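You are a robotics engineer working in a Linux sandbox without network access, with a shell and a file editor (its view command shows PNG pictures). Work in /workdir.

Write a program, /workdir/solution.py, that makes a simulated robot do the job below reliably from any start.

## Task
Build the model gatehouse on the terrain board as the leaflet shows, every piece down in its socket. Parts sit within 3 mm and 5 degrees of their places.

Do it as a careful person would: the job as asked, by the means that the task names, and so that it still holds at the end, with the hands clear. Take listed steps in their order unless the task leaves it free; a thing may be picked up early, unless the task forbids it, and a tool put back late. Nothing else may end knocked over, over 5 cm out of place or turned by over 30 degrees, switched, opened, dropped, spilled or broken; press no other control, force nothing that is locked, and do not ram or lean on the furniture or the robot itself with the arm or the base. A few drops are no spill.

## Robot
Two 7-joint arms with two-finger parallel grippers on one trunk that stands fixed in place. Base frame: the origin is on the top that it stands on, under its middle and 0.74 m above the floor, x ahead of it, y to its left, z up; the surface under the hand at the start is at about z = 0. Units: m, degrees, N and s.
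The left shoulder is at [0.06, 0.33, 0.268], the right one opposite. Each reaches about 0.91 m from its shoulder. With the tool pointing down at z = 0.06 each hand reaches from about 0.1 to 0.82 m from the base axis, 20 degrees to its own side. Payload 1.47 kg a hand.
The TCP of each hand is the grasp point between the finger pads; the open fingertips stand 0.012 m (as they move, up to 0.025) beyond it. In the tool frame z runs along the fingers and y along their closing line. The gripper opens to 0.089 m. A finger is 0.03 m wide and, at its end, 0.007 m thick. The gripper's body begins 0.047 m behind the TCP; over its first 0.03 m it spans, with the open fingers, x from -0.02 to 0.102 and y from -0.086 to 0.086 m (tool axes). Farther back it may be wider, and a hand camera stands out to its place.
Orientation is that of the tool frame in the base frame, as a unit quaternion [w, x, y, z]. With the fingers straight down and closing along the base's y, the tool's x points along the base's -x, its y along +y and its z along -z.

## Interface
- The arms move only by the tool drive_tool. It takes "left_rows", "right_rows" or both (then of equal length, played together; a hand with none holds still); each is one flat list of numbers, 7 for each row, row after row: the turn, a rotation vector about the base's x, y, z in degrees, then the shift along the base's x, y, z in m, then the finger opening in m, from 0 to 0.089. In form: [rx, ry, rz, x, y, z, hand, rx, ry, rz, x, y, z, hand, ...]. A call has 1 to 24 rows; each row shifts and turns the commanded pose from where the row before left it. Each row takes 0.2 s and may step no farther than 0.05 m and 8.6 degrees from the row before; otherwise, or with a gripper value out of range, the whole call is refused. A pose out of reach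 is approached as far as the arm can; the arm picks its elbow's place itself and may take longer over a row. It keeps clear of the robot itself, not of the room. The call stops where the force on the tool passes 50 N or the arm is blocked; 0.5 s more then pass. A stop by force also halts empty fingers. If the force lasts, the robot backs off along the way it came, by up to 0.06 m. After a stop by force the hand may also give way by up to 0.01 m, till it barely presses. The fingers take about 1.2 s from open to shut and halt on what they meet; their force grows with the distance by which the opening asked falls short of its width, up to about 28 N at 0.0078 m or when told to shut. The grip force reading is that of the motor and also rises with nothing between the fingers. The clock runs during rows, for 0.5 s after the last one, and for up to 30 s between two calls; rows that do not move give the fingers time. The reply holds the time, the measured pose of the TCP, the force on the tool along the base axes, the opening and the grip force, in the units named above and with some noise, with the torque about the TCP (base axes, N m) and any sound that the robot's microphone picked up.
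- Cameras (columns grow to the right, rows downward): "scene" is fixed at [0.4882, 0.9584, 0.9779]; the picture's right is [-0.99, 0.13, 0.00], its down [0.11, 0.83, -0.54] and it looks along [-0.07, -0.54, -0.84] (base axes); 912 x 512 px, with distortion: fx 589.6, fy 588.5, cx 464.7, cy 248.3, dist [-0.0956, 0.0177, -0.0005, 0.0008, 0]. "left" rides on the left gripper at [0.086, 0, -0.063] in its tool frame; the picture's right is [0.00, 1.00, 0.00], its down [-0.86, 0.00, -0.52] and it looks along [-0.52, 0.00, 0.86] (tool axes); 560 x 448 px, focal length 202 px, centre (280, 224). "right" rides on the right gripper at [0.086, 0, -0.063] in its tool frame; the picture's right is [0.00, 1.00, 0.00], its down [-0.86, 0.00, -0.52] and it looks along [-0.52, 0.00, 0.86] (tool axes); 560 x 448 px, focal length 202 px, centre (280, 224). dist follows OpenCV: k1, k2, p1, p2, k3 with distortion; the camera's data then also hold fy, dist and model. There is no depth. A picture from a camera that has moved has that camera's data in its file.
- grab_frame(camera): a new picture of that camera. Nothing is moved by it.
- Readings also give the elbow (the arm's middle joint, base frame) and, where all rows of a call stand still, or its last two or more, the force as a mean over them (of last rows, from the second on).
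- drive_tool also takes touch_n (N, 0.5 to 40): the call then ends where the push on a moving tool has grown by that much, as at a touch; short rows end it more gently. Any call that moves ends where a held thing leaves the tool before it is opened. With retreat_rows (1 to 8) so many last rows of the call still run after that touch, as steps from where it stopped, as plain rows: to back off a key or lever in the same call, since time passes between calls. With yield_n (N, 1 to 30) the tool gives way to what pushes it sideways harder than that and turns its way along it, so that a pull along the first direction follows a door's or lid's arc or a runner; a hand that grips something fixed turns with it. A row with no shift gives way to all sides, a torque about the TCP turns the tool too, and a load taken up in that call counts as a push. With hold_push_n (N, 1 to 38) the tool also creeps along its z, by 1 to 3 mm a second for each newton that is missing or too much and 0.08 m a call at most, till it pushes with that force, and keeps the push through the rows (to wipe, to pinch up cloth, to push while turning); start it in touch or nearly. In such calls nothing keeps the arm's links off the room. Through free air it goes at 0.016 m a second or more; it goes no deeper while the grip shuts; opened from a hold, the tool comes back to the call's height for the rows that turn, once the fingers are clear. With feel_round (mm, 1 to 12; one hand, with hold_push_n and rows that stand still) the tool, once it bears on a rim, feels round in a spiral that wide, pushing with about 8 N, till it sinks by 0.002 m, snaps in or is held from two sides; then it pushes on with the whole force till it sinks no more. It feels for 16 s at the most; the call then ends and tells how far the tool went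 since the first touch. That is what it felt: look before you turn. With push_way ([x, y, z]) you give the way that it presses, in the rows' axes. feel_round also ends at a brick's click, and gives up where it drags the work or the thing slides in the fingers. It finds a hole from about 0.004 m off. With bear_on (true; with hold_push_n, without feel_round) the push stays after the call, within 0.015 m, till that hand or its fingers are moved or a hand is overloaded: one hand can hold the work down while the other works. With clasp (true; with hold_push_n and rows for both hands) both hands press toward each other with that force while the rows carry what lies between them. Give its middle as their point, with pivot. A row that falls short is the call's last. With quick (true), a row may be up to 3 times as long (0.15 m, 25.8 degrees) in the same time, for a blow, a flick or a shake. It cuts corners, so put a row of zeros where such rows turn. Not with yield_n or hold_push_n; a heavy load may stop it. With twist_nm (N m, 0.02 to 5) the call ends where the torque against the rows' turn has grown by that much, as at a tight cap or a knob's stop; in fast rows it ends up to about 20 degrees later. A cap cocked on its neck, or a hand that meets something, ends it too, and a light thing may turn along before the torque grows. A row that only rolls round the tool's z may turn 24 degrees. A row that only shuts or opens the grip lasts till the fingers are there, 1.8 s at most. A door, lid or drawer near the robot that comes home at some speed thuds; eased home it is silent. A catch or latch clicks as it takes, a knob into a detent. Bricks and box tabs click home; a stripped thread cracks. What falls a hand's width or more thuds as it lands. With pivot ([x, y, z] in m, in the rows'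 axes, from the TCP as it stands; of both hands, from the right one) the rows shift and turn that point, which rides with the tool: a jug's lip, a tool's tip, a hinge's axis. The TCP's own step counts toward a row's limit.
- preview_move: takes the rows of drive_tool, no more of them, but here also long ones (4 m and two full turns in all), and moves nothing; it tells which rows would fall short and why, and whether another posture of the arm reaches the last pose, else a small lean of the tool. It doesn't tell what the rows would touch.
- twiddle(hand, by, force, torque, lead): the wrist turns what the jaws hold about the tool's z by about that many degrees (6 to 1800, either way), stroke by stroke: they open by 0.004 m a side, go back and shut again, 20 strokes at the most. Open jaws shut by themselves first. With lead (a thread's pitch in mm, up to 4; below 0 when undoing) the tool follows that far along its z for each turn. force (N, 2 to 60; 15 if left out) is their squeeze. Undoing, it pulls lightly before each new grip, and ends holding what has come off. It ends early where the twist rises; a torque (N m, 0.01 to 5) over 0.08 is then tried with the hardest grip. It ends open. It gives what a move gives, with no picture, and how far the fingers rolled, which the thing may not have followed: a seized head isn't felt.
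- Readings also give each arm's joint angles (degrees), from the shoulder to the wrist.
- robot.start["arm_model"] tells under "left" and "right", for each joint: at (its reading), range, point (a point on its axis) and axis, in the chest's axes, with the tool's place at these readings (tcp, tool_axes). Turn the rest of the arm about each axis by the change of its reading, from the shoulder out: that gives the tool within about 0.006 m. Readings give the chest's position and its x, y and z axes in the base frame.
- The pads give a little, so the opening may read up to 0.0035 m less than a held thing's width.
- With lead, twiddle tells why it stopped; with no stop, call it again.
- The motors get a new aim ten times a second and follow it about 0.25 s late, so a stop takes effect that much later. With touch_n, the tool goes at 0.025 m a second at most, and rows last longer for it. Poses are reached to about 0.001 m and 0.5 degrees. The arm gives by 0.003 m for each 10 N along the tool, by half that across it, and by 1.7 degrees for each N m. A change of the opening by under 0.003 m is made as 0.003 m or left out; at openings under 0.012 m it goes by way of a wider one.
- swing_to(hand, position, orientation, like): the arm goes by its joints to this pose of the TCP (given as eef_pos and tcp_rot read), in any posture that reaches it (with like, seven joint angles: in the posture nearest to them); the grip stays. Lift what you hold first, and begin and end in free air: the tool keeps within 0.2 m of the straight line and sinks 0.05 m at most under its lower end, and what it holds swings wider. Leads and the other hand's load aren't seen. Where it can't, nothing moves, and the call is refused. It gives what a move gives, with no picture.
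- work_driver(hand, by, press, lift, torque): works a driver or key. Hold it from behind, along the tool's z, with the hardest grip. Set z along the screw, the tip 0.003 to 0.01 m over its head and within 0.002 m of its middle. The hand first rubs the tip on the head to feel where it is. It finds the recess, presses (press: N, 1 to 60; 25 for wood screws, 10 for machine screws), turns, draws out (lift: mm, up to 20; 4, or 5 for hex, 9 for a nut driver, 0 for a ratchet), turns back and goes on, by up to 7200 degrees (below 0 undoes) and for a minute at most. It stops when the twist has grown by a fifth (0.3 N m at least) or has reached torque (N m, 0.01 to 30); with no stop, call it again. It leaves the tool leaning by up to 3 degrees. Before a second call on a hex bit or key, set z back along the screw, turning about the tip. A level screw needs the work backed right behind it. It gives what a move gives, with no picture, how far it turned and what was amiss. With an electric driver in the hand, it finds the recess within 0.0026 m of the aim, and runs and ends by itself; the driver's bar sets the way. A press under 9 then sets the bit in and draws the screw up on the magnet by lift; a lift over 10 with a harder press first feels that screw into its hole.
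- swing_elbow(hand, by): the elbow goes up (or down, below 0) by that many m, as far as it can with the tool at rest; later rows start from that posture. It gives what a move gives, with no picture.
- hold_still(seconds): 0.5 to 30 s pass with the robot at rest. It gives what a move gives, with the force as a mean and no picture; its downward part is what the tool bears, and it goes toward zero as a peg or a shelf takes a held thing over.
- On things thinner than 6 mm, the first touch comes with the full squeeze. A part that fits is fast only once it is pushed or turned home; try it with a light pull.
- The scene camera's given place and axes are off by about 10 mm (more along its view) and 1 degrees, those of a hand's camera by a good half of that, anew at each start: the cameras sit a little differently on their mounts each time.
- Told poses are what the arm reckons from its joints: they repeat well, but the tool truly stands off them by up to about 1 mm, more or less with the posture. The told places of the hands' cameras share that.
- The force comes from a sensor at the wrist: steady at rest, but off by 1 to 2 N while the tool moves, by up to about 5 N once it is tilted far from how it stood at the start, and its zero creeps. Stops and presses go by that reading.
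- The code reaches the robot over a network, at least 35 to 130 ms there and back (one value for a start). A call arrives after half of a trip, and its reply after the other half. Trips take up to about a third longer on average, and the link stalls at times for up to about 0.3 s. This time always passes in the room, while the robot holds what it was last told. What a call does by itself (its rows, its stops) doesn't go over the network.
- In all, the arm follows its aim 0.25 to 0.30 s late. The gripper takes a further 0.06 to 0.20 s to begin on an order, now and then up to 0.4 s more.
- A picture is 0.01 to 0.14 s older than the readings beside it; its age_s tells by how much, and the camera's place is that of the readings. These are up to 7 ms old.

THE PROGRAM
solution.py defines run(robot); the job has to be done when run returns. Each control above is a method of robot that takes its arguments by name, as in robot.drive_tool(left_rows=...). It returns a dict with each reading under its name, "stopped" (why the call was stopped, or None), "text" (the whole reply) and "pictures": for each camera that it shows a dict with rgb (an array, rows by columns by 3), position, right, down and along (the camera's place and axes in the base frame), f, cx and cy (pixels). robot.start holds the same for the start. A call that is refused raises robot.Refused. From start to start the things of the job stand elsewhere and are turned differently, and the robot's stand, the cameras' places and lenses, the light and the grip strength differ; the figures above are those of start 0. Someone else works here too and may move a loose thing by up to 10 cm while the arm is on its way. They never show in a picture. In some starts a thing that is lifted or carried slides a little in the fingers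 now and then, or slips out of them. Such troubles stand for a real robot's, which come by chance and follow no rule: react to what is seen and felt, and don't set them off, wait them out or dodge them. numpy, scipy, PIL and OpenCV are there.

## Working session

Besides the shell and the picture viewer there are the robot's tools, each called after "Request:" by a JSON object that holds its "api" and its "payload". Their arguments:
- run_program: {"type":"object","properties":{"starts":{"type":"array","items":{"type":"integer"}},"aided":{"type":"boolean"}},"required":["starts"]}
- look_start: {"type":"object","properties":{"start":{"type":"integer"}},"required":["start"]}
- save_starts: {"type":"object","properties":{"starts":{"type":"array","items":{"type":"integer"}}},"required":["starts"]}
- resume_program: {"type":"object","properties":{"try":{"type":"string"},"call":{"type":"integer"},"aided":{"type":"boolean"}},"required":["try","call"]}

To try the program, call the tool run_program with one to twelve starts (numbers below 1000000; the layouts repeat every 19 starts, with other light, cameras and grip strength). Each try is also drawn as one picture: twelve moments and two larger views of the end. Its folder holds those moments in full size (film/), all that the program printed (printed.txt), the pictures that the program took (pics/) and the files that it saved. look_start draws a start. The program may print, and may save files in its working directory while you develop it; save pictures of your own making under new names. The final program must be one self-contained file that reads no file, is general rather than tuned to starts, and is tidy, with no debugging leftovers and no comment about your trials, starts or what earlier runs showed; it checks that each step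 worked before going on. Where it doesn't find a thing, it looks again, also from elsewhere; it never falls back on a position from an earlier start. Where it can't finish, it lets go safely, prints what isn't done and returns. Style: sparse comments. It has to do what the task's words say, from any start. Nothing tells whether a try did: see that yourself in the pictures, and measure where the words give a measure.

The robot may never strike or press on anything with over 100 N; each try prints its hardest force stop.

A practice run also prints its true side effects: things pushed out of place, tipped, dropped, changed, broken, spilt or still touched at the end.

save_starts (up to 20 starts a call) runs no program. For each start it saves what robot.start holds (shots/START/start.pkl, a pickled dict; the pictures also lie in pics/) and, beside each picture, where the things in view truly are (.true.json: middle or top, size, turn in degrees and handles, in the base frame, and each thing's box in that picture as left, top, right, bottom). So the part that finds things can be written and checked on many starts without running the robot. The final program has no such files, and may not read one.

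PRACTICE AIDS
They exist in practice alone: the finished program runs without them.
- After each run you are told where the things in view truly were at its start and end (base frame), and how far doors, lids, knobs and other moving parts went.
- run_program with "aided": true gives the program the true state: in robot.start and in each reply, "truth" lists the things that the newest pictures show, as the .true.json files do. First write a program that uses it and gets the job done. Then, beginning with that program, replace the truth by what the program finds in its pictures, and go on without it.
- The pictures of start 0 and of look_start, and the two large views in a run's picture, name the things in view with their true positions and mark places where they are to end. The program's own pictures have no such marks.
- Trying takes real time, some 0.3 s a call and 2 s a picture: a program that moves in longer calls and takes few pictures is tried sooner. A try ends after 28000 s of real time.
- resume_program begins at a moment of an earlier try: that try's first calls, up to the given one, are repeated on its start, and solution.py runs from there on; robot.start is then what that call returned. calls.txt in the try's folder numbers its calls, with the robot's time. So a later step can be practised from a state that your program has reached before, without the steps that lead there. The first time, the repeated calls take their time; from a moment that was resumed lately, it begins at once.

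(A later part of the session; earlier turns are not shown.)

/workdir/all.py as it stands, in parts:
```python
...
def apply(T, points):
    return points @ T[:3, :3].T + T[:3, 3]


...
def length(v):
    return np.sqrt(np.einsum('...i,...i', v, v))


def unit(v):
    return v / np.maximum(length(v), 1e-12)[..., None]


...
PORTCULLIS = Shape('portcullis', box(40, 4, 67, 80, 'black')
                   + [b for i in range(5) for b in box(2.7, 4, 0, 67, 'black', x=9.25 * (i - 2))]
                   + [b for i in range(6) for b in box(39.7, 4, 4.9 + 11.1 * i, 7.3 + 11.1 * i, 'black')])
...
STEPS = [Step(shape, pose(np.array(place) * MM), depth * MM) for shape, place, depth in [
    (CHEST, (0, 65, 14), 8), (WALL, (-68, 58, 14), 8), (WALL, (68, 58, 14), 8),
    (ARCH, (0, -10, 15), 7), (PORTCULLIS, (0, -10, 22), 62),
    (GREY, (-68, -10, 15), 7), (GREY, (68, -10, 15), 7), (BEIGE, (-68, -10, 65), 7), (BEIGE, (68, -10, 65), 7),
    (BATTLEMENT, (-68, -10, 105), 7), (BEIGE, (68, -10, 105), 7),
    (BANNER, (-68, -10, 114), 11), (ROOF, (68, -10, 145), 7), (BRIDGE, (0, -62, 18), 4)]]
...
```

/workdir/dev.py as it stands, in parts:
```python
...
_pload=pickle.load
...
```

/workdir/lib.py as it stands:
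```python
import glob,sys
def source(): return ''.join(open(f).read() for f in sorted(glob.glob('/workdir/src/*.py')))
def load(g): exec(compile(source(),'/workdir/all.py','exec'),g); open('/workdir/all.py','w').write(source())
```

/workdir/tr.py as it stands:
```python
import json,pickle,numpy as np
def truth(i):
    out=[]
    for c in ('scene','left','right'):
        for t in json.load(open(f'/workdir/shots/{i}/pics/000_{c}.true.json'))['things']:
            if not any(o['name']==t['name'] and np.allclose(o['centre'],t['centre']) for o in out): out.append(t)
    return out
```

```bash
cd /workdir && cat dev.py; cat callof.py; ls runs | tail -30; cat base18.txt
```

```text
import lib;lib.load(globals())
import pickle,time,json
from tr import truth
NAMES={'grey tower storey':GREY,'beige tower storey':BEIGE,'battlement':BATTLEMENT,'yellow banner':BANNER,'red roof':ROOF,'gate arch':ARCH,'portcullis':PORTCULLIS,'curtain wall':WALL,'wooden bridge':BRIDGE,'treasure chest':CHEST,'slotted block':BLOCK,'terrain board':BOARD,'gatehouse leaflet':LEAFLET}
def thing_of(t):
    s=NAMES.get(t['name'])
    if s is None: return None
    T=pose(t['centre'][:2]+[t['foot_top_z'][0]],rot(2,t['yaw']*DEG))
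    return Thing(s,T@LEAFLET_LEAN if s is LEAFLET else T)
def robot_solid(d,cam,pad=0.0):
    out=[MAST]
    for h in HANDS:
        F=link_frames(h,np.radians(d[h+'_joint angles'])*JOINT_SIGN[h]);w=np.array(d[h+'_grip_width'])
        g=(PALM+fingers(w) if h==cam else gripper(w)).at(F[-1]);g.pads=g.pads+pad
        out+=[STANDS[h],g]+link_solids(h,F)
    return Solid.join(out)
def start_views(i):
    d=pickle.load(open(f'shots/{i}/start.pkl','rb'))
    return [View(d['pictures'][c],Camera(),robot_solid(d,c,.005)) for c in ('scene','left','right')]
def draw(view,things,K=1,others=(),crop=None,size=300):
    im=np.clip(view.rgb,0,255)[...,::-1].copy();im[~view.free]=im[~view.free]*.5+[60,0,60];im=(255*(im/255.)**.8).astype(np.uint8)
    o=np.zeros(2);sz=(int(im.shape[1]*K),int(im.shape[0]*K))
    if crop is not None:
        uv=view.project(apply(crop.T,crop.shape.corners));m=(uv.min(0)+uv.max(0))/2;r=(uv.max(0)-uv.min(0)).max()/2*1.25+6;K=size/2/r;o=size/2-K*m;sz=(size,size)
    im=cv2.warpAffine(im,np.array([[K,0,o[0]],[0,K,o[1]]],float),sz,flags=cv2.INTER_CUBIC)
    for t in things:
        p,_=visible_edges(view,t,[x for x in (*things,*others) if x is not t])
        for u in view.project(p)*K+o: cv2.circle(im,tuple(u.round().astype(int).tolist()),1 if K>2.5 else 0,(0,255,0) if t.shape is not BOARD else (0,0,255),-1)
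    return im
def sheet(ims,cols,name='v/a.png'):
    h=max(i.shape[0] for i in ims);w=max(i.shape[1] for i in ims)
    ims=[np.pad(i,((0,h-i.shape[0]),(0,w-i.shape[1]),(0,0))) for i in ims]
    while len(ims)%cols: ims.append(ims[0]*0)
    cv2.imwrite(name,np.vstack([np.hstack(ims[k:k+cols]) for k in range(0,len(ims),cols)]))
_pload=pickle.load
def _load(f):
    L=_pload(f)
    if isinstance(L,dict) and 'shots' in L:
        for s in L['shots']:
            if s['picture']['rgb'].ndim<3: s['picture']['rgb']=cv2.imdecode(s['picture']['rgb'],1)
    return L
pickle.load=_load
class FakeRobot:
    class Refused(Exception): pass
    def __init__(s,start): s.start=start
def load_log(d,fix=True):
    L=pickle.load(open(d+'/log.pkl','rb'));arms=Arms(FakeRobot(L['shots'][0]['state']))
    if fix and 'fix' in L:
        for k,f in [(k,L['fix'][k]) for k in HANDS]: arms.cameras[k].fix=f;arms.cameras[k].slack=MM
    V=[]
    for s in L['shots']:
        arms.state=s['state'];v=arms.view(s['name'],s['picture']);v.name=s['name'];v.shot=s;V.append(v)
    return L,arms,V
def log_truth(L,shots=None):
    out=[]
    for s in shots or L['shots']:
        for t in s['truth'] or []:
            if not any(o['name']==t['name'] and np.allclose(o['centre'],t['centre'],atol=.002) for o in out): out.append(t)
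    return out
def table_from(d):
    L,arms,V=load_log(d);arms.robot.start=dict(L['shots'][0]['state'],pictures={s['name']:s['picture'] for s in L['shots'][:2]})
    t=Table(arms);t.views=V;t.board=Thing(BOARD,L['board']);t.leaflet=Thing(LEAFLET,L['leaflet']);t.rests=L['rests'];t.unseen_height=LOOSE_HEIGHT;t.find_walls(.005)
    return L,arms,t
def truth_table(i):
    d=pickle.load(open(f'shots/{i}/start.pkl','rb'));arms=Arms(FakeRobot(d));t=Table(arms)
    import glob;logs=sorted(glob.glob(f'runs/00[78]_start{i}/log.pkl'))
    T=[x for x in map(thing_of,log_truth(pickle.load(open(logs[-1],'rb'))) if logs else truth(i)) if x]
    t.board=[x for x in T if x.shape is BOARD][0];lf=[x for x in T if x.shape is LEAFLET]
    t.leaflet=lf[0] if lf else Thing(LEAFLET,t.board.T@pose((0,.36,0))@LEAFLET_LEAN)
    t.loose=[x for x in T if x.shape not in (BOARD,LEAFLET)]
    global find_top
    old=find_top;find_top=lambda *a:(t.board.T@pose((0,.06,0)),np.array([.75,.45]));t.find_walls(.005);find_top=old
    t.unseen_height=LOOSE_HEIGHT;t.choose_rests()
    for h in HANDS: d[h+'_joint angles']=np.degrees(t.rests[h])*JOINT_SIGN[h]
    return t
SHAPES={s.name:s for s in NAMES.values()}
def world_of(shot):
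    w=shot['world'];return Thing(BOARD,w['board']),[Thing(SHAPES[n],T) for n,T in w['loose']],{k:Thing(STEPS[k].shape,T) for k,T in w['placed'].items()}
def tool_of(shot):
    a=Arms(FakeRobot(shot['state']));return a.tool(shot['name'])
def held_of(shot):
    h=shot['held'][shot['name']];return h and Thing(SHAPES[h[0]],tool_of(shot)@h[1])
def one_view(L,k):
    s=L['shots'][k];arms=Arms(FakeRobot(s['state']));arms.cameras[s['name']].fix=s['fix'];arms.cameras[s['name']].slack=MM
    v=arms.view(s['name'],s['picture']);v.shot=s;return v
def builder_at(L,k):
    s=L['shots'][k];arms=Arms(FakeRobot(dict(L['shots'][0]['state'],pictures={x['name']:x['picture'] for x in L['shots'][:2]})))
    b=Builder(arms.robot);t=b.table;a=b.arms;a.state=s['state']
    for h in HANDS: a.cameras[h].fix=L['fix'][h];a.cameras[h].slack=MM
    t.board,t.loose,t.placed=world_of(s);t.leaflet=Thing(LEAFLET,L['leaflet']);t.rests=L['rests'];t.unseen_height=LOOSE_HEIGHT;t.active=s['name']
    global find_top
    old=find_top;find_top=lambda *a:(L['top'],L['half']);t.find_walls(.005);find_top=old
    for h in HANDS: a.held[h]=s['held'][h] and Thing(SHAPES[s['held'][h][0]],s['held'][h][1].copy())
    return b
import sys,pickle
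run,shot=sys.argv[1],int(sys.argv[2])
L=pickle.load(open(f'runs/{run}/log.pkl','rb'));t=L['shots'][shot]['state']['time_s']
lines=[l.split() for l in open(f'runs/{run}/calls.txt')]
print(t,L['shots'][shot]['name'],[' '.join(l) for l in lines if len(l)>1 and abs(float(l[1])-t)<2.5])
017_start3
017_start5
017_start7
017_start9
018_start3
019_start13
019_start14
019_start15
019_start4
019_start5
019_start6
020_start5
021_start5
022_start5
023_start5
024_start5
025_start16
025_start17
025_start18
025_start6
026_start18
027_start16
028_start6
029_start6
030_start19
030_start22
030_start25
030_start27
030_start35
030_start37
0 ches:l2.1 curt:l0.9 curt:r1.5 gate:l1.3 port:l3.9 grey:l1.8 grey:l2.0 beig:l0.8 beig:l0.9 batt:l1.0 beig:r1.1 bann:l3.1/30 roof:l1.8/-15 brid:l3.0 32
1 ches:r2.4 curt:r1.0 curt:l1.2 gate:l1.1 port:l4.0 grey:l1.9 grey:l1.9 beig:l0.8 beig:l0.9 batt:l1.1 beig:l1.9/-30 bann:l3.5/45 roof:l1.4 brid:l3.4 38
2 ches:l1.9 curt:l1.0 curt:l1.0 gate:l1.4/-15 port:l4.1 grey:l2.0 grey:l2.1 beig:l1.1 beig:l1.2 batt:l1.7/15 beig:r1.9/-15 bann:l3.3/-30 roof:l1.5 brid:l5.3/15 39
3 ches:r3.1/15 curt:l1.2 curt:l0.9 gate:l1.0 port:l4.0 grey:l1.8 grey:l1.9 beig:l0.9 beig:l0.9 batt:l1.1 beig:l1.7/-30 bann:l2.9/15 roof:l1.9/-15 brid:l3.4 39
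4 ches:r1.8 curt:l1.1 curt:l1.2 gate:l1.2 port:l4.1 grey:r2.2 grey:l2.3 beig:l1.1 beig:l0.8 batt:l2.0/-30 beig:l1.0 bann:l2.9/-30 roof:l1.5 brid:l5.5 34
5 ches:l2.1 curt:l1.1 curt:l0.9 gate:l1.6/-15 port:l4.5 grey:l2.7 grey:r2.1 beig:l1.8/-15 beig:l1.3/-15 batt:l1.3/-15 beig:l2.0/-30 bann:l2.9/15 roof:l1.5 brid:l6.9 56
6 ches:r1.8 curt:r0.8 curt:r1.0 gate:l1.4 port:l5.3/15 grey:l2.0 grey:l2.6/-15 beig:l0.8 beig:l0.9 batt:l0.9 beig:l1.4/-15 bann:r3.0/30 roof:r1.4 brid:r2.9 41
7 ches:r1.7 curt:r0.9 curt:r1.0 gate:l2.3/-15 port:r4.7 grey:r2.0 grey:r3.2/15 beig:r0.9 beig:r0.8 batt:r1.0 beig:r0.9 bann:r3.3/15 roof:r1.4 brid:r7.6/30> brid:r3.0 35
8 ches:r1.7 curt:r0.9 curt:l1.2 gate:l1.2 port:l5.5/-30 grey:l1.8 grey:l1.8 beig:l0.8 beig:l0.9 batt:l1.0 beig:l1.0 bann:l2.9/15 roof:r1.8 brid:r4.3/30 29
9 ches:r1.9 curt:l1.3 curt:l3.1/-30 gate:l1.3 port:l4.1 grey:r2.2 grey:l2.6/15 beig:l1.1 beig:l0.9 batt:l1.2 beig:l1.2/-15 bann:l2.9/-30 roof:l1.4 brid:l4.9/-15 41
10 ches:r3.1/-15 curt:r1.0 curt:l1.3/-15 gate:l1.1 port:l4.0 grey:l1.9 grey:l2.5/-15 beig:l0.9 beig:l1.1 batt:l1.0 beig:r1.9/-15 bann:r3.1/30 roof:r2.0 brid:r7.3> brid:l4.0 60
11 ches:l2.4/15 curt:r2.2/15 curt:r4.1/45 gate:r2.2/-30 port:r4.1 grey:r1.9 grey:l2.1 beig:l0.8 beig:l1.7/30 batt:l0.9 beig:r2.0/30 bann:r3.0/15 roof:r1.3 brid:r2.7/-15 34
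12 ches:r2.0 curt:r1.0 curt:l2.2/-15 gate:l1.3/15 port:l4.4 grey:l1.9 grey:l1.9 beig:r1.2 beig:r1.4/-15 batt:r1.0 beig:l2.3/-30 bann:l3.3/30 roof:r1.7 brid:r2.8/-15 52
13 ches:r2.0 curt:r1.0 curt:r1.9/-15 gate:r1.0 port:l4.6 grey:r2.2 grey:l4.1/-30 beig:l0.7 beig:l0.8 batt:l1.0 beig:l1.2/15 bann:l3.0/30 roof:r1.7 brid:r3.1/-15 44
14 ches:l1.8 curt:l0.9 curt:l1.1 gate:l1.5/-15 port:l4.0 grey:l2.3 grey:l2.1 beig:l1.1 beig:l0.9 batt:l1.2 beig:l1.0 bann:l2.9/-30 roof:l1.6/-15 brid:l4.9/-15 31
15 ? curt:r1.2 curt:l1.3 gate:l1.4/-15 port:l4.3 grey:l2.9 grey:r3.4/15 beig:r1.0/-15 beig:r0.9 batt:r1.3/15 beig:l1.2 bann:l4.1/-30 roof:l1.4 brid:r3.8 44
16 ches:r1.8 curt:r0.9 curt:l1.7 gate:l1.0 port:l3.9 grey:l1.8 grey:l2.0 beig:l0.8 beig:l0.8 batt:l1.1 beig:l0.9 bann:l2.8/15 roof:r2.1/-15 brid:r4.9 27
17 ? curt:r1.2 curt:r1.2 gate:l1.7/-15 port:l4.3 grey:l1.9 grey:l1.8 beig:l0.9 beig:l0.9 ? beig:l1.0 bann:l2.9/15 roof:l1.4 brid:l2.9 26
18 ches:r4.7/-30 curt:r1.2/-15 curt:l1.3 gate:l1.0 port:l3.9 grey:l2.0 grey:l2.3/-15 beig:l0.8 beig:l0.8 batt:l1.1 beig:r1.1 bann:l3.7/45 roof:r1.7 brid:r3.4/-15 36
```

```bash
cd /workdir && grep -h -o -e "swing stopped.*" runs/030_start35/notes.txt | cut -c1-160 | sed 's/[0-9.]\+/N/g' | sort | uniq -c | sort -rn | head; grep -h "drive" runs/0[123]*/notes.txt | sed -e 's/.* w [0-9.-]* //' | sed 's/[0-9.]\+/N/g' | sort | uniq -c | sort -rn | head; cat t46.py; grep -n -e "^STEP" -e "^!" -e FOUND -e INJECT runs/030_start22/notes.txt | cut -c1-170 | head -60
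```

```text
    197 swing stopped stopped (right hand): the force on the tool passed its limit at N N (the readings are from after the stop); the commanded pose is now the measure
      2 swing stopped stopped (right hand): the arm was blocked; the commanded pose is now the measured one
   3346 
    968 TOUCH
     15 STOP N (left hand): 
     12   !call drive_tool the curtain wall slipped out of the fingers
      8 stopped in row N (left hand): the force 
      8   !call drive_tool the beige storey slipped out of the fingers
      6 STOP N (right hand): 
      5   !call drive_tool the portcullis slipped out of the fingers
      5   !call drive_tool the grey storey slipped out of the fingers
      3 stopped in row N (right hand): the force
from dev import *
R=pickle.load(open('seat_stats.pkl','rb'))
ab=sorted([r for r in R if r[2]==4 and not r[3]],key=lambda r:-r[4]*r[5]**.5)[:16:2]
pr=sorted([r for r in R if r[2]==4 and r[3]],key=lambda r:r[4]*r[5]**.5)[:8:2]
print(np.percentile([r[5] for r in R if r[2]==4 and not r[3]],[50,80,90,95,100]).round(2),np.percentile([r[5] for r in R if r[2]==4 and r[3]],[0,5,10,50]).round(2))
ims=[]
for run,k,n,_,e,c in ab+pr:
    L=pickle.load(open(f'runs/{run}/log.pkl','rb'));b=builder_at(L,k);t=b.table;v=t.tied(one_view(L,k),t.board.middle);p=t.placed.get(4) or Thing(PORTCULLIS,b.seat(4));o=t.things([p])
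    print(run,k,round(e,2),round(c,2),round(share_seen(v,p,o),2));ims.append(draw(v,[p],others=o,crop=p,size=360))
sheet(ims,4)
37:STEP 0 chest t=218 right cost 2.8 at [0.0, -0.13, 0.01] grasp [-1.5, 0.0, 41.8] z [-0.26, 0.0, -0.97] final True
45:  INJECT chest [0.06, -0.112, 0.162]
47:! place Dropped the chest slipped out of the fingers
53:  FOUND chest [-0.064, -0.139, 0.011] up [0.0, 1.0, 0.0]
57:STEP 0 chest t=305 right cost 9.8 at [-0.06, -0.14, 0.01] grasp [0.0, 19.9, 11.9] z [-0.0, -0.97, -0.26] final False
67:! set_down Trouble there is no clear way
68:! set_down Trouble there is no clear way
69:! put_aside Trouble there is no clear way
70:! set_down Trouble there is no clear way
71:! put_aside Trouble there is no clear way
72:! set_down Trouble there is no clear way
73:! put_aside Trouble there is no clear way
89:STEP 0 chest t=408 right cost 11.6 at [-0.01, -0.15, 0.01] grasp [0.0, 19.9, 11.1] z [-0.0, -0.97, 0.26] final False
110:STEP 0 chest t=475 right cost 6.9 at [-0.01, -0.15, 0.01] grasp [0.0, 16.4, 39.0] z [-0.0, -0.5, -0.87] final True
133:STEP 1 curtain wall t=534 left cost 1.2 at [0.63, 0.5, 0.03] grasp [0.0, 0.0, 42.6] z [0.0, 0.0, -1.0] final True
140:  INJECT curtain wall [0.63, 0.497, 0.126]
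142:! take Dropped the curtain wall slipped out of the fingers
149:  FOUND curtain wall [0.655, 0.523, 0.027] up [0.0, 0.0, 1.0]
156:STEP 1 curtain wall t=611 left cost 0.9 at [0.08, -0.09, 0.03] grasp [0.0, 0.0, 42.6] z [0.0, 0.0, -1.0] final True
179:STEP 2 curtain wall t=648 left cost 1.0 at [0.65, 0.52, 0.03] grasp [0.0, 0.0, 42.6] z [0.0, 0.0, -1.0] final True
202:STEP 3 gate arch t=684 left cost 1.0 at [0.51, 0.3, 0.03] grasp [0.0, 0.0, 70.7] z [0.0, 0.0, -1.0] final True
210:  INJECT gate arch [0.485, 0.267, 0.187]
212:! place Dropped the gate arch slipped out of the fingers
218:  FOUND gate arch [0.37, 0.445, 0.011] up [0.0, 1.0, 0.0]
227:STEP 3 gate arch t=750 left cost 4.1 at [0.37, 0.44, 0.01] grasp [0.0, 14.1, 57.6] z [-0.0, -0.87, -0.5] final True
250:STEP 4 portcullis t=793 left cost 4.0 at [0.49, 0.4, 0.04] grasp [0.0, -12.0, 89.8] z [0.0, 0.0, -1.0] final True
273:STEP 5 grey storey t=840 left cost 1.9 at [0.27, -0.05, 0.03] grasp [0.0, 28.0, 48.2] z [0.0, 0.0, -1.0] final True
281:  INJECT grey storey [0.346, 0.112, 0.185]
283:! place Dropped the grey storey slipped out of the fingers
348:! seek Trouble a grey storey was not found
449:! seek Trouble a portcullis was not found
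455:  FOUND gate arch [0.293, 0.202, 0.033] up [0.0, -1.0, 0.0]
464:STEP 3 gate arch t=2044 left cost 6.8 at [0.29, 0.2, 0.03] grasp [-0.0, -14.1, 57.6] z [0.0, 0.87, -0.5] final True
646:! place Trouble the gate arch does not go into its socket
753:  FOUND chest [0.38, 0.116, 0.036] up [0.0, 0.0, 1.0]
754:STEP 0 chest t=2833 right cost 1.3 at [0.38, 0.12, 0.04] grasp [0.0, 0.0, 38.7] z [0.0, 0.0, -1.0] final True
758:! take Trouble the hand met something
767:STEP 0 chest t=2867 left cost 1.6 at [0.38, 0.12, 0.04] grasp [0.0, 0.0, 38.7] z [0.0, 0.0, -1.0] final True
771:! take Trouble the hand met something
780:STEP 0 chest t=2892 left cost 1.4 at [0.37, 0.12, 0.04] grasp [0.0, 0.0, 38.3] z [0.0, 0.0, -1.0] final True
787:! take Trouble the hand met something
854:  FOUND chest [0.38, 0.116, 0.036] up [0.0, 0.0, 1.0]
862:STEP 0 chest t=3395 right cost 1.4 at [0.38, 0.12, 0.04] grasp [0.0, 0.0, 38.3] z [0.0, 0.0, -1.0] final True
865:! take Trouble the chest is not where it was
871:  FOUND chest [0.379, 0.117, 0.031] up [0.01, -0.16, 0.99]
879:STEP 0 chest t=3454 right cost 3.3 at [0.38, 0.12, 0.03] grasp [-0.0, -8.4, 39.0] z [0.0, 0.5, -0.87] final True
883:! take Trouble the hand met something
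892:STEP 0 chest t=3472 right cost 3.7 at [0.38, 0.12, 0.03] grasp [0.0, 4.4, 39.0] z [-0.0, -0.5, -0.87] final True
965:STEP 3 gate arch t=3562 left cost 1.7 at [-0.11, 0.13, 0.03] grasp [0.0, 0.0, 70.7] z [0.0, 0.0, -1.0] final True
1147:! place Trouble the gate arch does not go into its socket
1171:STEP 3 gate arch t=3791 left cost 1.3 at [-0.11, 0.13, 0.03] grasp [0.0, 0.0, 70.7] z [0.0, 0.0, -1.0] final True
1353:! place Trouble the gate arch does not go into its socket
1377:STEP 3 gate arch t=4009 left cost 1.5 at [-0.11, 0.13, 0.03] grasp [0.0, 0.0, 41.8] z [0.0, 0.0, -1.0] final True
1559:! place Trouble the gate arch does not go into its socket
1583:STEP 3 gate arch t=4227 left cost 1.6 at [-0.11, 0.13, 0.03] grasp [0.0, 0.0, 41.8] z [0.0, 0.0, -1.0] final True
1765:! place Trouble the gate arch does not go into its socket
1789:STEP 3 gate arch t=4452 left cost 1.9 at [-0.11, 0.13, 0.03] grasp [28.0, 0.0, 58.7] z [0.0, 0.0, -1.0] final True
1971:! place Trouble the gate arch does not go into its socket
1995:STEP 3 gate arch t=4675 left cost 1.8 at [-0.11, 0.13, 0.03] grasp [-28.0, 0.0, 62.7] z [0.0, 0.0, -1.0] final True
2177:! place Trouble the gate arch does not go into its socket
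```

```bash
cd /workdir && export OMP_NUM_THREADS=1 && python3 - <<'E'
import pickle,re,collections
C=collections.Counter()
for r in ('030_start25','030_start22'):
    L=pickle.load(open(f'runs/{r}/log.pkl','rb'))
    for s in L['shots']: C[re.sub(r'[0-9.]+','N',str(s['state']['stopped']))]+=1
print(C)
E
grep -h -o "STOP.*" runs/0[123]*/notes.txt | head -3; grep -h "stopped in row" runs/0[123]*/notes.txt | cut -c1-220 | head -4; grep -l "stopped in row" runs/0[123]*/notes.txt; sed -n 53,90p runs/030_start22/notes.txt | cut -c1-200; cat t45.py; head -30 runs/030_start25/calls.txt
```

```text
Counter({'None': 929})
STOP 11 (right hand): 
STOP 10 (right hand): 
STOP 10 (left hand): 
  drive [-0.2, 0.0, -12.6] miss [0.1, 1.0, 5.4] [0.1, -0.2, 0.2] F [-0.6, 1.7, -0.5] w 22.0 stopped in row 8 (right hand): the force
  drive [-0.4, -0.5, -13.3] miss [0.3, -0.5, 10.0] [-0.1, 0.3, -0.4] F [-0.5, 0.4, 0.3] w 22.0 stopped in row 6 (right hand): the force
  drive [-0.3, -0.9, -12.6] miss [-0.1, 0.2, 9.9] [-0.0, -0.3, 0.2] F [-0.4, 0.5, 0.3] w 22.0 stopped in row 6 (right hand): the force
  drive [0.2, 3.0, -12.7] miss [-0.0, 0.0, 1.6] [0.0, -0.2, 0.1] F [-0.3, 0.3, 0.4] w 22.0 stopped in row 11 (right hand): the forc
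runs/011_start4/notes.txt
runs/014_start6/notes.txt
runs/019_start13/notes.txt
runs/019_start14/notes.txt
runs/019_start15/notes.txt
runs/019_start4/notes.txt
runs/024_start5/notes.txt
runs/025_start16/notes.txt
runs/025_start17/notes.txt
runs/025_start18/notes.txt
runs/030_start22/notes.txt
runs/030_start27/notes.txt
runs/030_start35/notes.txt
  FOUND chest [-0.064, -0.139, 0.011] up [0.0, 1.0, 0.0]
  picture 37 right
  model moved [-0.2, 0.3, -0.0] -0.0 rest [-0.0, -0.0, 0.3] [0.0, -0.1, -0.0] ev 0.89
  done inspect
STEP 0 chest t=305 right cost 9.8 at [-0.06, -0.14, 0.01] grasp [0.0, 19.9, 11.9] z [-0.0, -0.97, -0.26] final False
  picture 38 right
  sees chest True [0.5, 0.0, 0.0] -0.1 0.7
  drive [1.9, 2.0, -70.1] miss [-0.7, 0.7, 0.6] [-0.1, -0.2, 0.1] F [-0.9, 0.3, -0.1] w 52.0 
  picture 39 right
  sees chest True [0.1, -0.2, 0.0] -1.1 0.69
  drive [-5.4, -8.1, -36.3] miss [-0.5, -0.4, -0.1] [-0.2, -0.2, 0.1] F [-0.4, 0.1, 0.5] w 52.0 
  drive [0.0, 0.0, -10.0] miss [0.0, 0.5, 5.2] [0.1, 0.0, -0.0] F [-0.3, 0.2, 0.2] w 52.0 TOUCH
  drive [0.3, 0.4, 2.0] miss [-0.2, -0.6, 0.1] [0.0, 0.0, 0.1] F [-0.6, 0.4, 0.3] w 52.0 
  drive [0.0, 0.0, 110.0] miss [0.5, -0.7, 0.4] [-0.1, -0.1, -0.1] F [-0.5, 0.0, 0.0] w 34.0 
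! set_down Trouble there is no clear way
! set_down Trouble there is no clear way
! put_aside Trouble there is no clear way
! set_down Trouble there is no clear way
! put_aside Trouble there is no clear way
! set_down Trouble there is no clear way
! put_aside Trouble there is no clear way
  !call swing_to the robot refused a move (it found no way there; nothing moved) right from [131.0, -40.0, 7.0, 163.0, 76.0, 24.0, -127.0] to [158.0, -40.0, 9.0, 161.0, 133.0, -17.0, -126.0] other [10
  picture 40 right
  held kept [0.1, -0.6, -0.3] [-0.0, -0.3, 0.0] ev [0.74, 0.91] true-fit [-0.6, 0.1, 0.4] zspan -5.3
  drive [1.1, -0.6, -88.6] miss [-0.1, -0.1, -0.4] [0.0, 0.0, 0.2] F [-0.2, 0.3, 0.5] w 34.0 
  picture 41 right
  held kept [0.0, -0.4, 0.0] [-0.0, -0.3, 0.0] ev [0.75, 0.89] true-fit [-1.1, 0.9, 0.2] zspan -4.3
  drive [-0.1, 0.0, -32.5] miss [-0.3, 0.4, 7.9] [0.1, 0.0, 0.2] F [0.4, 0.6, 2.5] w 34.0 TOUCH
  drive [0.1, -7.2, 116.2] miss [0.0, -0.8, 0.8] [0.1, -0.1, -0.0] F [-0.5, 0.4, 0.2] w 42.0 
  picture 42 right
  sees chest True [-0.9, 0.0, 0.0] 0.3 0.62
  done set_down
  done put_aside
  picture 43 right
  model moved [0.2, -0.1, -0.0] 0.0 rest [0.0, 0.0, 0.3] [0.0, -0.1, -0.0] ev 0.89
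  done inspect
STEP 0 chest t=408 right cost 11.6 at [-0.01, -0.15, 0.01] grasp [0.0, 19.9, 11.1] z [-0.0, -0.97, 0.26] final False
  picture 44 right
from dev import *
L=_pload(open('runs/030_start35/log.pkl','rb')) if False else None
import pickle as P
from dev import _pload
L=_pload(open('runs/030_start35/log.pkl','rb'))
B=L['board'];print('top',(inverse(B)@L['top'])[:2,3].round(2),L['half'],np.degrees(np.arctan2(*(inverse(B)@L['top'])[[1,0],0])))
q=np.radians([[132,-36,3,86,165,-94,-119],[61,-30,13,120,73,-14,-13]])
for s in np.linspace(0,1,9):
    T=link_frames('right',q[0]+s*(q[1]-q[0]))[-1];print(s,T[:3,3].round(2),apply(inverse(B),T[:3,3]).round(2),T[:3,2].round(2))
1 1.1 s drive_tool
2 2.5 s swing_to
3 3.6 s hold_still
4 3.6 s grab_frame
5 5.7 s swing_to
6 7.7 s swing_to
7 8.8 s hold_still
8 8.8 s grab_frame
9 10.9 s swing_to
10 12.8 s swing_to
11 13.9 s hold_still
12 14.2 s grab_frame
13 15.6 s drive_tool
14 16.8 s swing_to
15 17.9 s hold_still
16 17.9 s grab_frame
17 20.0 s swing_to
18 22.0 s swing_to
19 23.1 s hold_still
20 23.1 s grab_frame
21 25.2 s swing_to
22 27.1 s swing_to
23 28.2 s hold_still
24 28.3 s grab_frame
25 35.8 s swing_to
26 37.8 s swing_to
27 39.9 s swing_to
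28 41.0 s hold_still
29 41.1 s grab_frame
30 44.0 s swing_to
```

```bash
cd /workdir && grep -h "stopped in row" runs/02[45]*/notes.txt runs/030*/notes.txt | cut -c1-240 | head -20; grep -rh "as much as was asked" runs/*/printed.txt runs/*/*.txt 2>/dev/null | head -3 | cut -c1-300; grep -h FEEL runs/0[23]*/notes.txt | cut -c1-260 | head -8; cat t44.py
```

```text
  FEEL [-0.8, -0.1, 0.1] stopped in row 1 (left hand): it sank and bears again, or is held from two sides; the commanded pose is now the measured one
  FEEL [-0.2, 0.6, 0.8] stopped in row 1 (right hand): it sank and bears again, or is held from two sides; the commanded pose is now the measured one
  FEEL [-0.6, 0.2, 0.2] stopped in row 1 (right hand): it sank and bears again, or is held from two sides; the commanded pose is now the measured one
  drive [-0.2, -0.3, -33.2] miss [0.2, 0.1, 12.1] [-0.1, 0.1, -0.0] F [-0.1, -1.2, -0.8] w 20.8 stopped in row 14 (left hand): the force on the tool passed its limit 
  FEEL [-0.9, 0.0, -0.9] stopped in row 1 (left hand): it sank and bears again, or is held from two sides; the commanded pose is now the measured one
  FEEL [-0.4, 0.6, 0.4] stopped in row 1 (left hand): it sank and bears again, or is held from two sides; the commanded pose is now the measured one
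  FEEL [0.7, 2.0, 2.8] stopped in row 1 (right hand): it sank and bears again, or is held from two sides; the commanded pose is now the measured one
  FEEL [0.4, 0.2, 0.3] stopped in row 1 (right hand): it sank and bears again, or is held from two sides; the commanded pose is now the measured one
  FEEL [0.0, 0.8, -0.4] stopped in row 1 (right hand): it sank and bears again, or is held from two sides; the commanded pose is now the measured one
  FEEL [-0.8, -0.1, 0.1] stopped in row 1 (left hand): it sank and bears again, or is held from two sides; the commanded pose is now the measured one
  FEEL [-0.2, 0.6, 0.8] stopped in row 1 (right hand): it sank and bears again, or is held from two sides; the commanded pose is now the measured one
  FEEL [2.7, -0.6, 2.3] None
  FEEL [-0.6, 0.2, 0.2] stopped in row 1 (right hand): it sank and bears again, or is held from two sides; the commanded pose is now the measured one
  FEEL [0.4, 0.3, 3.9] None
  FEEL [-0.9, 0.0, -0.9] stopped in row 1 (left hand): it sank and bears again, or is held from two sides; the commanded pose is now the measured one
  FEEL [-0.4, 0.6, 0.4] stopped in row 1 (left hand): it sank and bears again, or is held from two sides; the commanded pose is now the measured one
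  FEEL [-0.3, -1.9, -0.6] None
from dev import *
ims=[]
L=pickle.load(open('runs/029_start6/log.pkl','rb'))
for k,ks in ((10,(5,6,7)),(22,(17,18,19))):
    b=builder_at(L,k);t=b.table;p=[x for x in t.loose if x.shape is PORTCULLIS][0];o=t.things([p]);V=[one_view(L,j) for j in ks]
    t0=time.time();f=right_way_round(p,V,o);print(merit(p,V,o),merit(f,V,o),f.middle,[x['centre'] for x in L['shots'][k]['truth'] if x['name']=='portcullis'],time.time()-t0)
    ims+=[draw(v,[f],others=o,crop=f,size=400) for v in V]
sheet(ims,3)
```

```bash
cd /workdir && grep -rh -o ".\{0,100\}as much as was asked.\{0,80\}" runs --include=*.txt | head -3; grep -h -B12 -A8 "row 14 (left hand): the force on the tool passed" runs/0[23]*/notes.txt | cut -c1-200; grep -l "row 14 (left hand): the force on the tool passed" runs/0[23]*/notes.txt; grep -h -B3 -A3 "stopped in row.*the force" runs/019_start1[34]/notes.txt | cut -c1-200 | head -40
```

```text
  picture 101 left
  sees portcullis True [0.2, 0.1, 0.0] 0.0 0.81
  drive [0.4, -0.0, -90.3] miss [0.3, -0.1, 0.2] [0.0, 0.2, 0.1] F [0.4, -0.6, -0.9] w 57.9 
  picture 102 left
  sees portcullis True [0.0, 0.1, 0.0] -0.0 0.83
  drive [-0.2, 0.2, -20.4] miss [-0.1, 0.3, -0.3] [-0.0, 0.0, -0.0] F [0.3, -0.7, -1.3] w 57.6 
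  drive [0.0, 0.0, 110.0] miss [-0.3, -0.1, 0.2] [0.0, 0.0, 0.0] F [0.4, -0.3, -1.1] w 40.0 
  picture 103 left
  held kept [-0.1, -0.4, -0.6] [0.0, 0.4, -0.1] ev [0.84, 0.79] true-fit [-0.2, -0.1, 0.3] zspan -76.0
  drive [0.3, -0.3, -65.6] miss [-0.1, 0.2, -0.0] [0.0, -0.2, -0.1] F [0.2, -0.8, -1.5] w 40.0 
  picture 104 left
  held kept [-0.1, -0.0, -0.7] [0.0, 0.3, -0.1] ev [0.84, 0.8] true-fit [-0.0, 0.2, 0.0] zspan -75.0
  drive [-0.2, -0.3, -33.2] miss [0.2, 0.1, 12.1] [-0.1, 0.1, -0.0] F [-0.1, -1.2, -0.8] w 20.8 stopped in row 14 (left hand): the force on the tool passed its limit 
  drive [0.0, 0.1, 90.0] miss [-0.1, 0.2, -1.0] [-0.1, -0.1, 0.0] F [0.6, -0.8, -1.5] w 29.1 
  picture 105 left
  sees portcullis True [1.9, 1.3, 0.0] 0.4 0.77
  done set_down
STEP 4 portcullis t=765 left cost 6.8 at [0.25, -0.05, 0.02] grasp [0.0, 11.7, 93.6] z [-0.0, -0.87, -0.5] final True
  picture 106 left
  sees portcullis True [0.0, -0.7, 0.0] -0.2 0.71
  drive [0.3, -5.7, -81.6] miss [0.2, 0.7, -0.1] [0.0, 0.2, 0.2] F [-1.1, -1.4, 0.9] w 57.9 
runs/025_start17/notes.txt
```

```bash
cd /workdir && export OMP_NUM_THREADS=1 && cat > t47.py <<'E'
from dev import *
R=pickle.load(open('seat_stats.pkl','rb'))
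import collections
by=collections.defaultdict(list)
for r in R:
    if r[2]==4: by[r[0]].append(r)
out=[]
from dev import _pload
for run,rs in by.items():
    L=_pload(open(f'runs/{run}/log.pkl','rb'))
    for _,k,n,pres,e,c in rs:
        s=L['shots'][k];eye=np.array(s['picture']['position']);B=s['world']['board'];m=apply(B@STEPS[4].place,PORTCULLIS.middle)
        w=unit(m-eye)@B[:3,:3];out.append((pres,w[1],length(m-eye),e,c,e*c**.5,len(s['world']['placed'])))
out=np.array(out)
for pres in (0,1):
    for lo,hi in ((-1,-.5),(-.5,-.35),(-.35,-.2),(-.2,.2),(.2,.35),(.35,.5),(.5,1)):
        o=out[(out[:,0]==pres)&(out[:,1]>lo)&(out[:,1]<=hi)]
        if len(o): print(pres,lo,hi,len(o),np.percentile(o[:,5],[0,10,50,90,100]).round(2))
E
python3 t47.py
```

```text
0 -1 -0.5 22 [0.17 0.19 0.22 0.24 0.26]
0 -0.5 -0.35 14 [0.14 0.16 0.18 0.2  0.22]
0 -0.35 -0.2 2 [0.16 0.18 0.26 0.35 0.37]
0 -0.2 0.2 109 [0.2  0.28 0.43 0.64 0.75]
0 0.2 0.35 3 [0.31 0.31 0.33 0.34 0.34]
0 0.35 0.5 11 [0.19 0.2  0.21 0.24 0.24]
0 0.5 1 3 [0.24 0.24 0.25 0.27 0.28]
1 -1 -0.5 72 [0.45 0.52 0.61 0.68 0.74]
1 -0.5 -0.35 23 [0.47 0.53 0.57 0.62 0.64]
1 -0.35 -0.2 3 [0.46 0.49 0.58 0.68 0.71]
1 -0.2 0.2 141 [0.38 0.57 0.7  0.84 0.91]
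1 0.2 0.35 4 [0.58 0.59 0.62 0.64 0.65]
1 0.35 0.5 8 [0.53 0.55 0.57 0.67 0.69]
1 0.5 1 25 [0.51 0.55 0.64 0.71 0.71]
```

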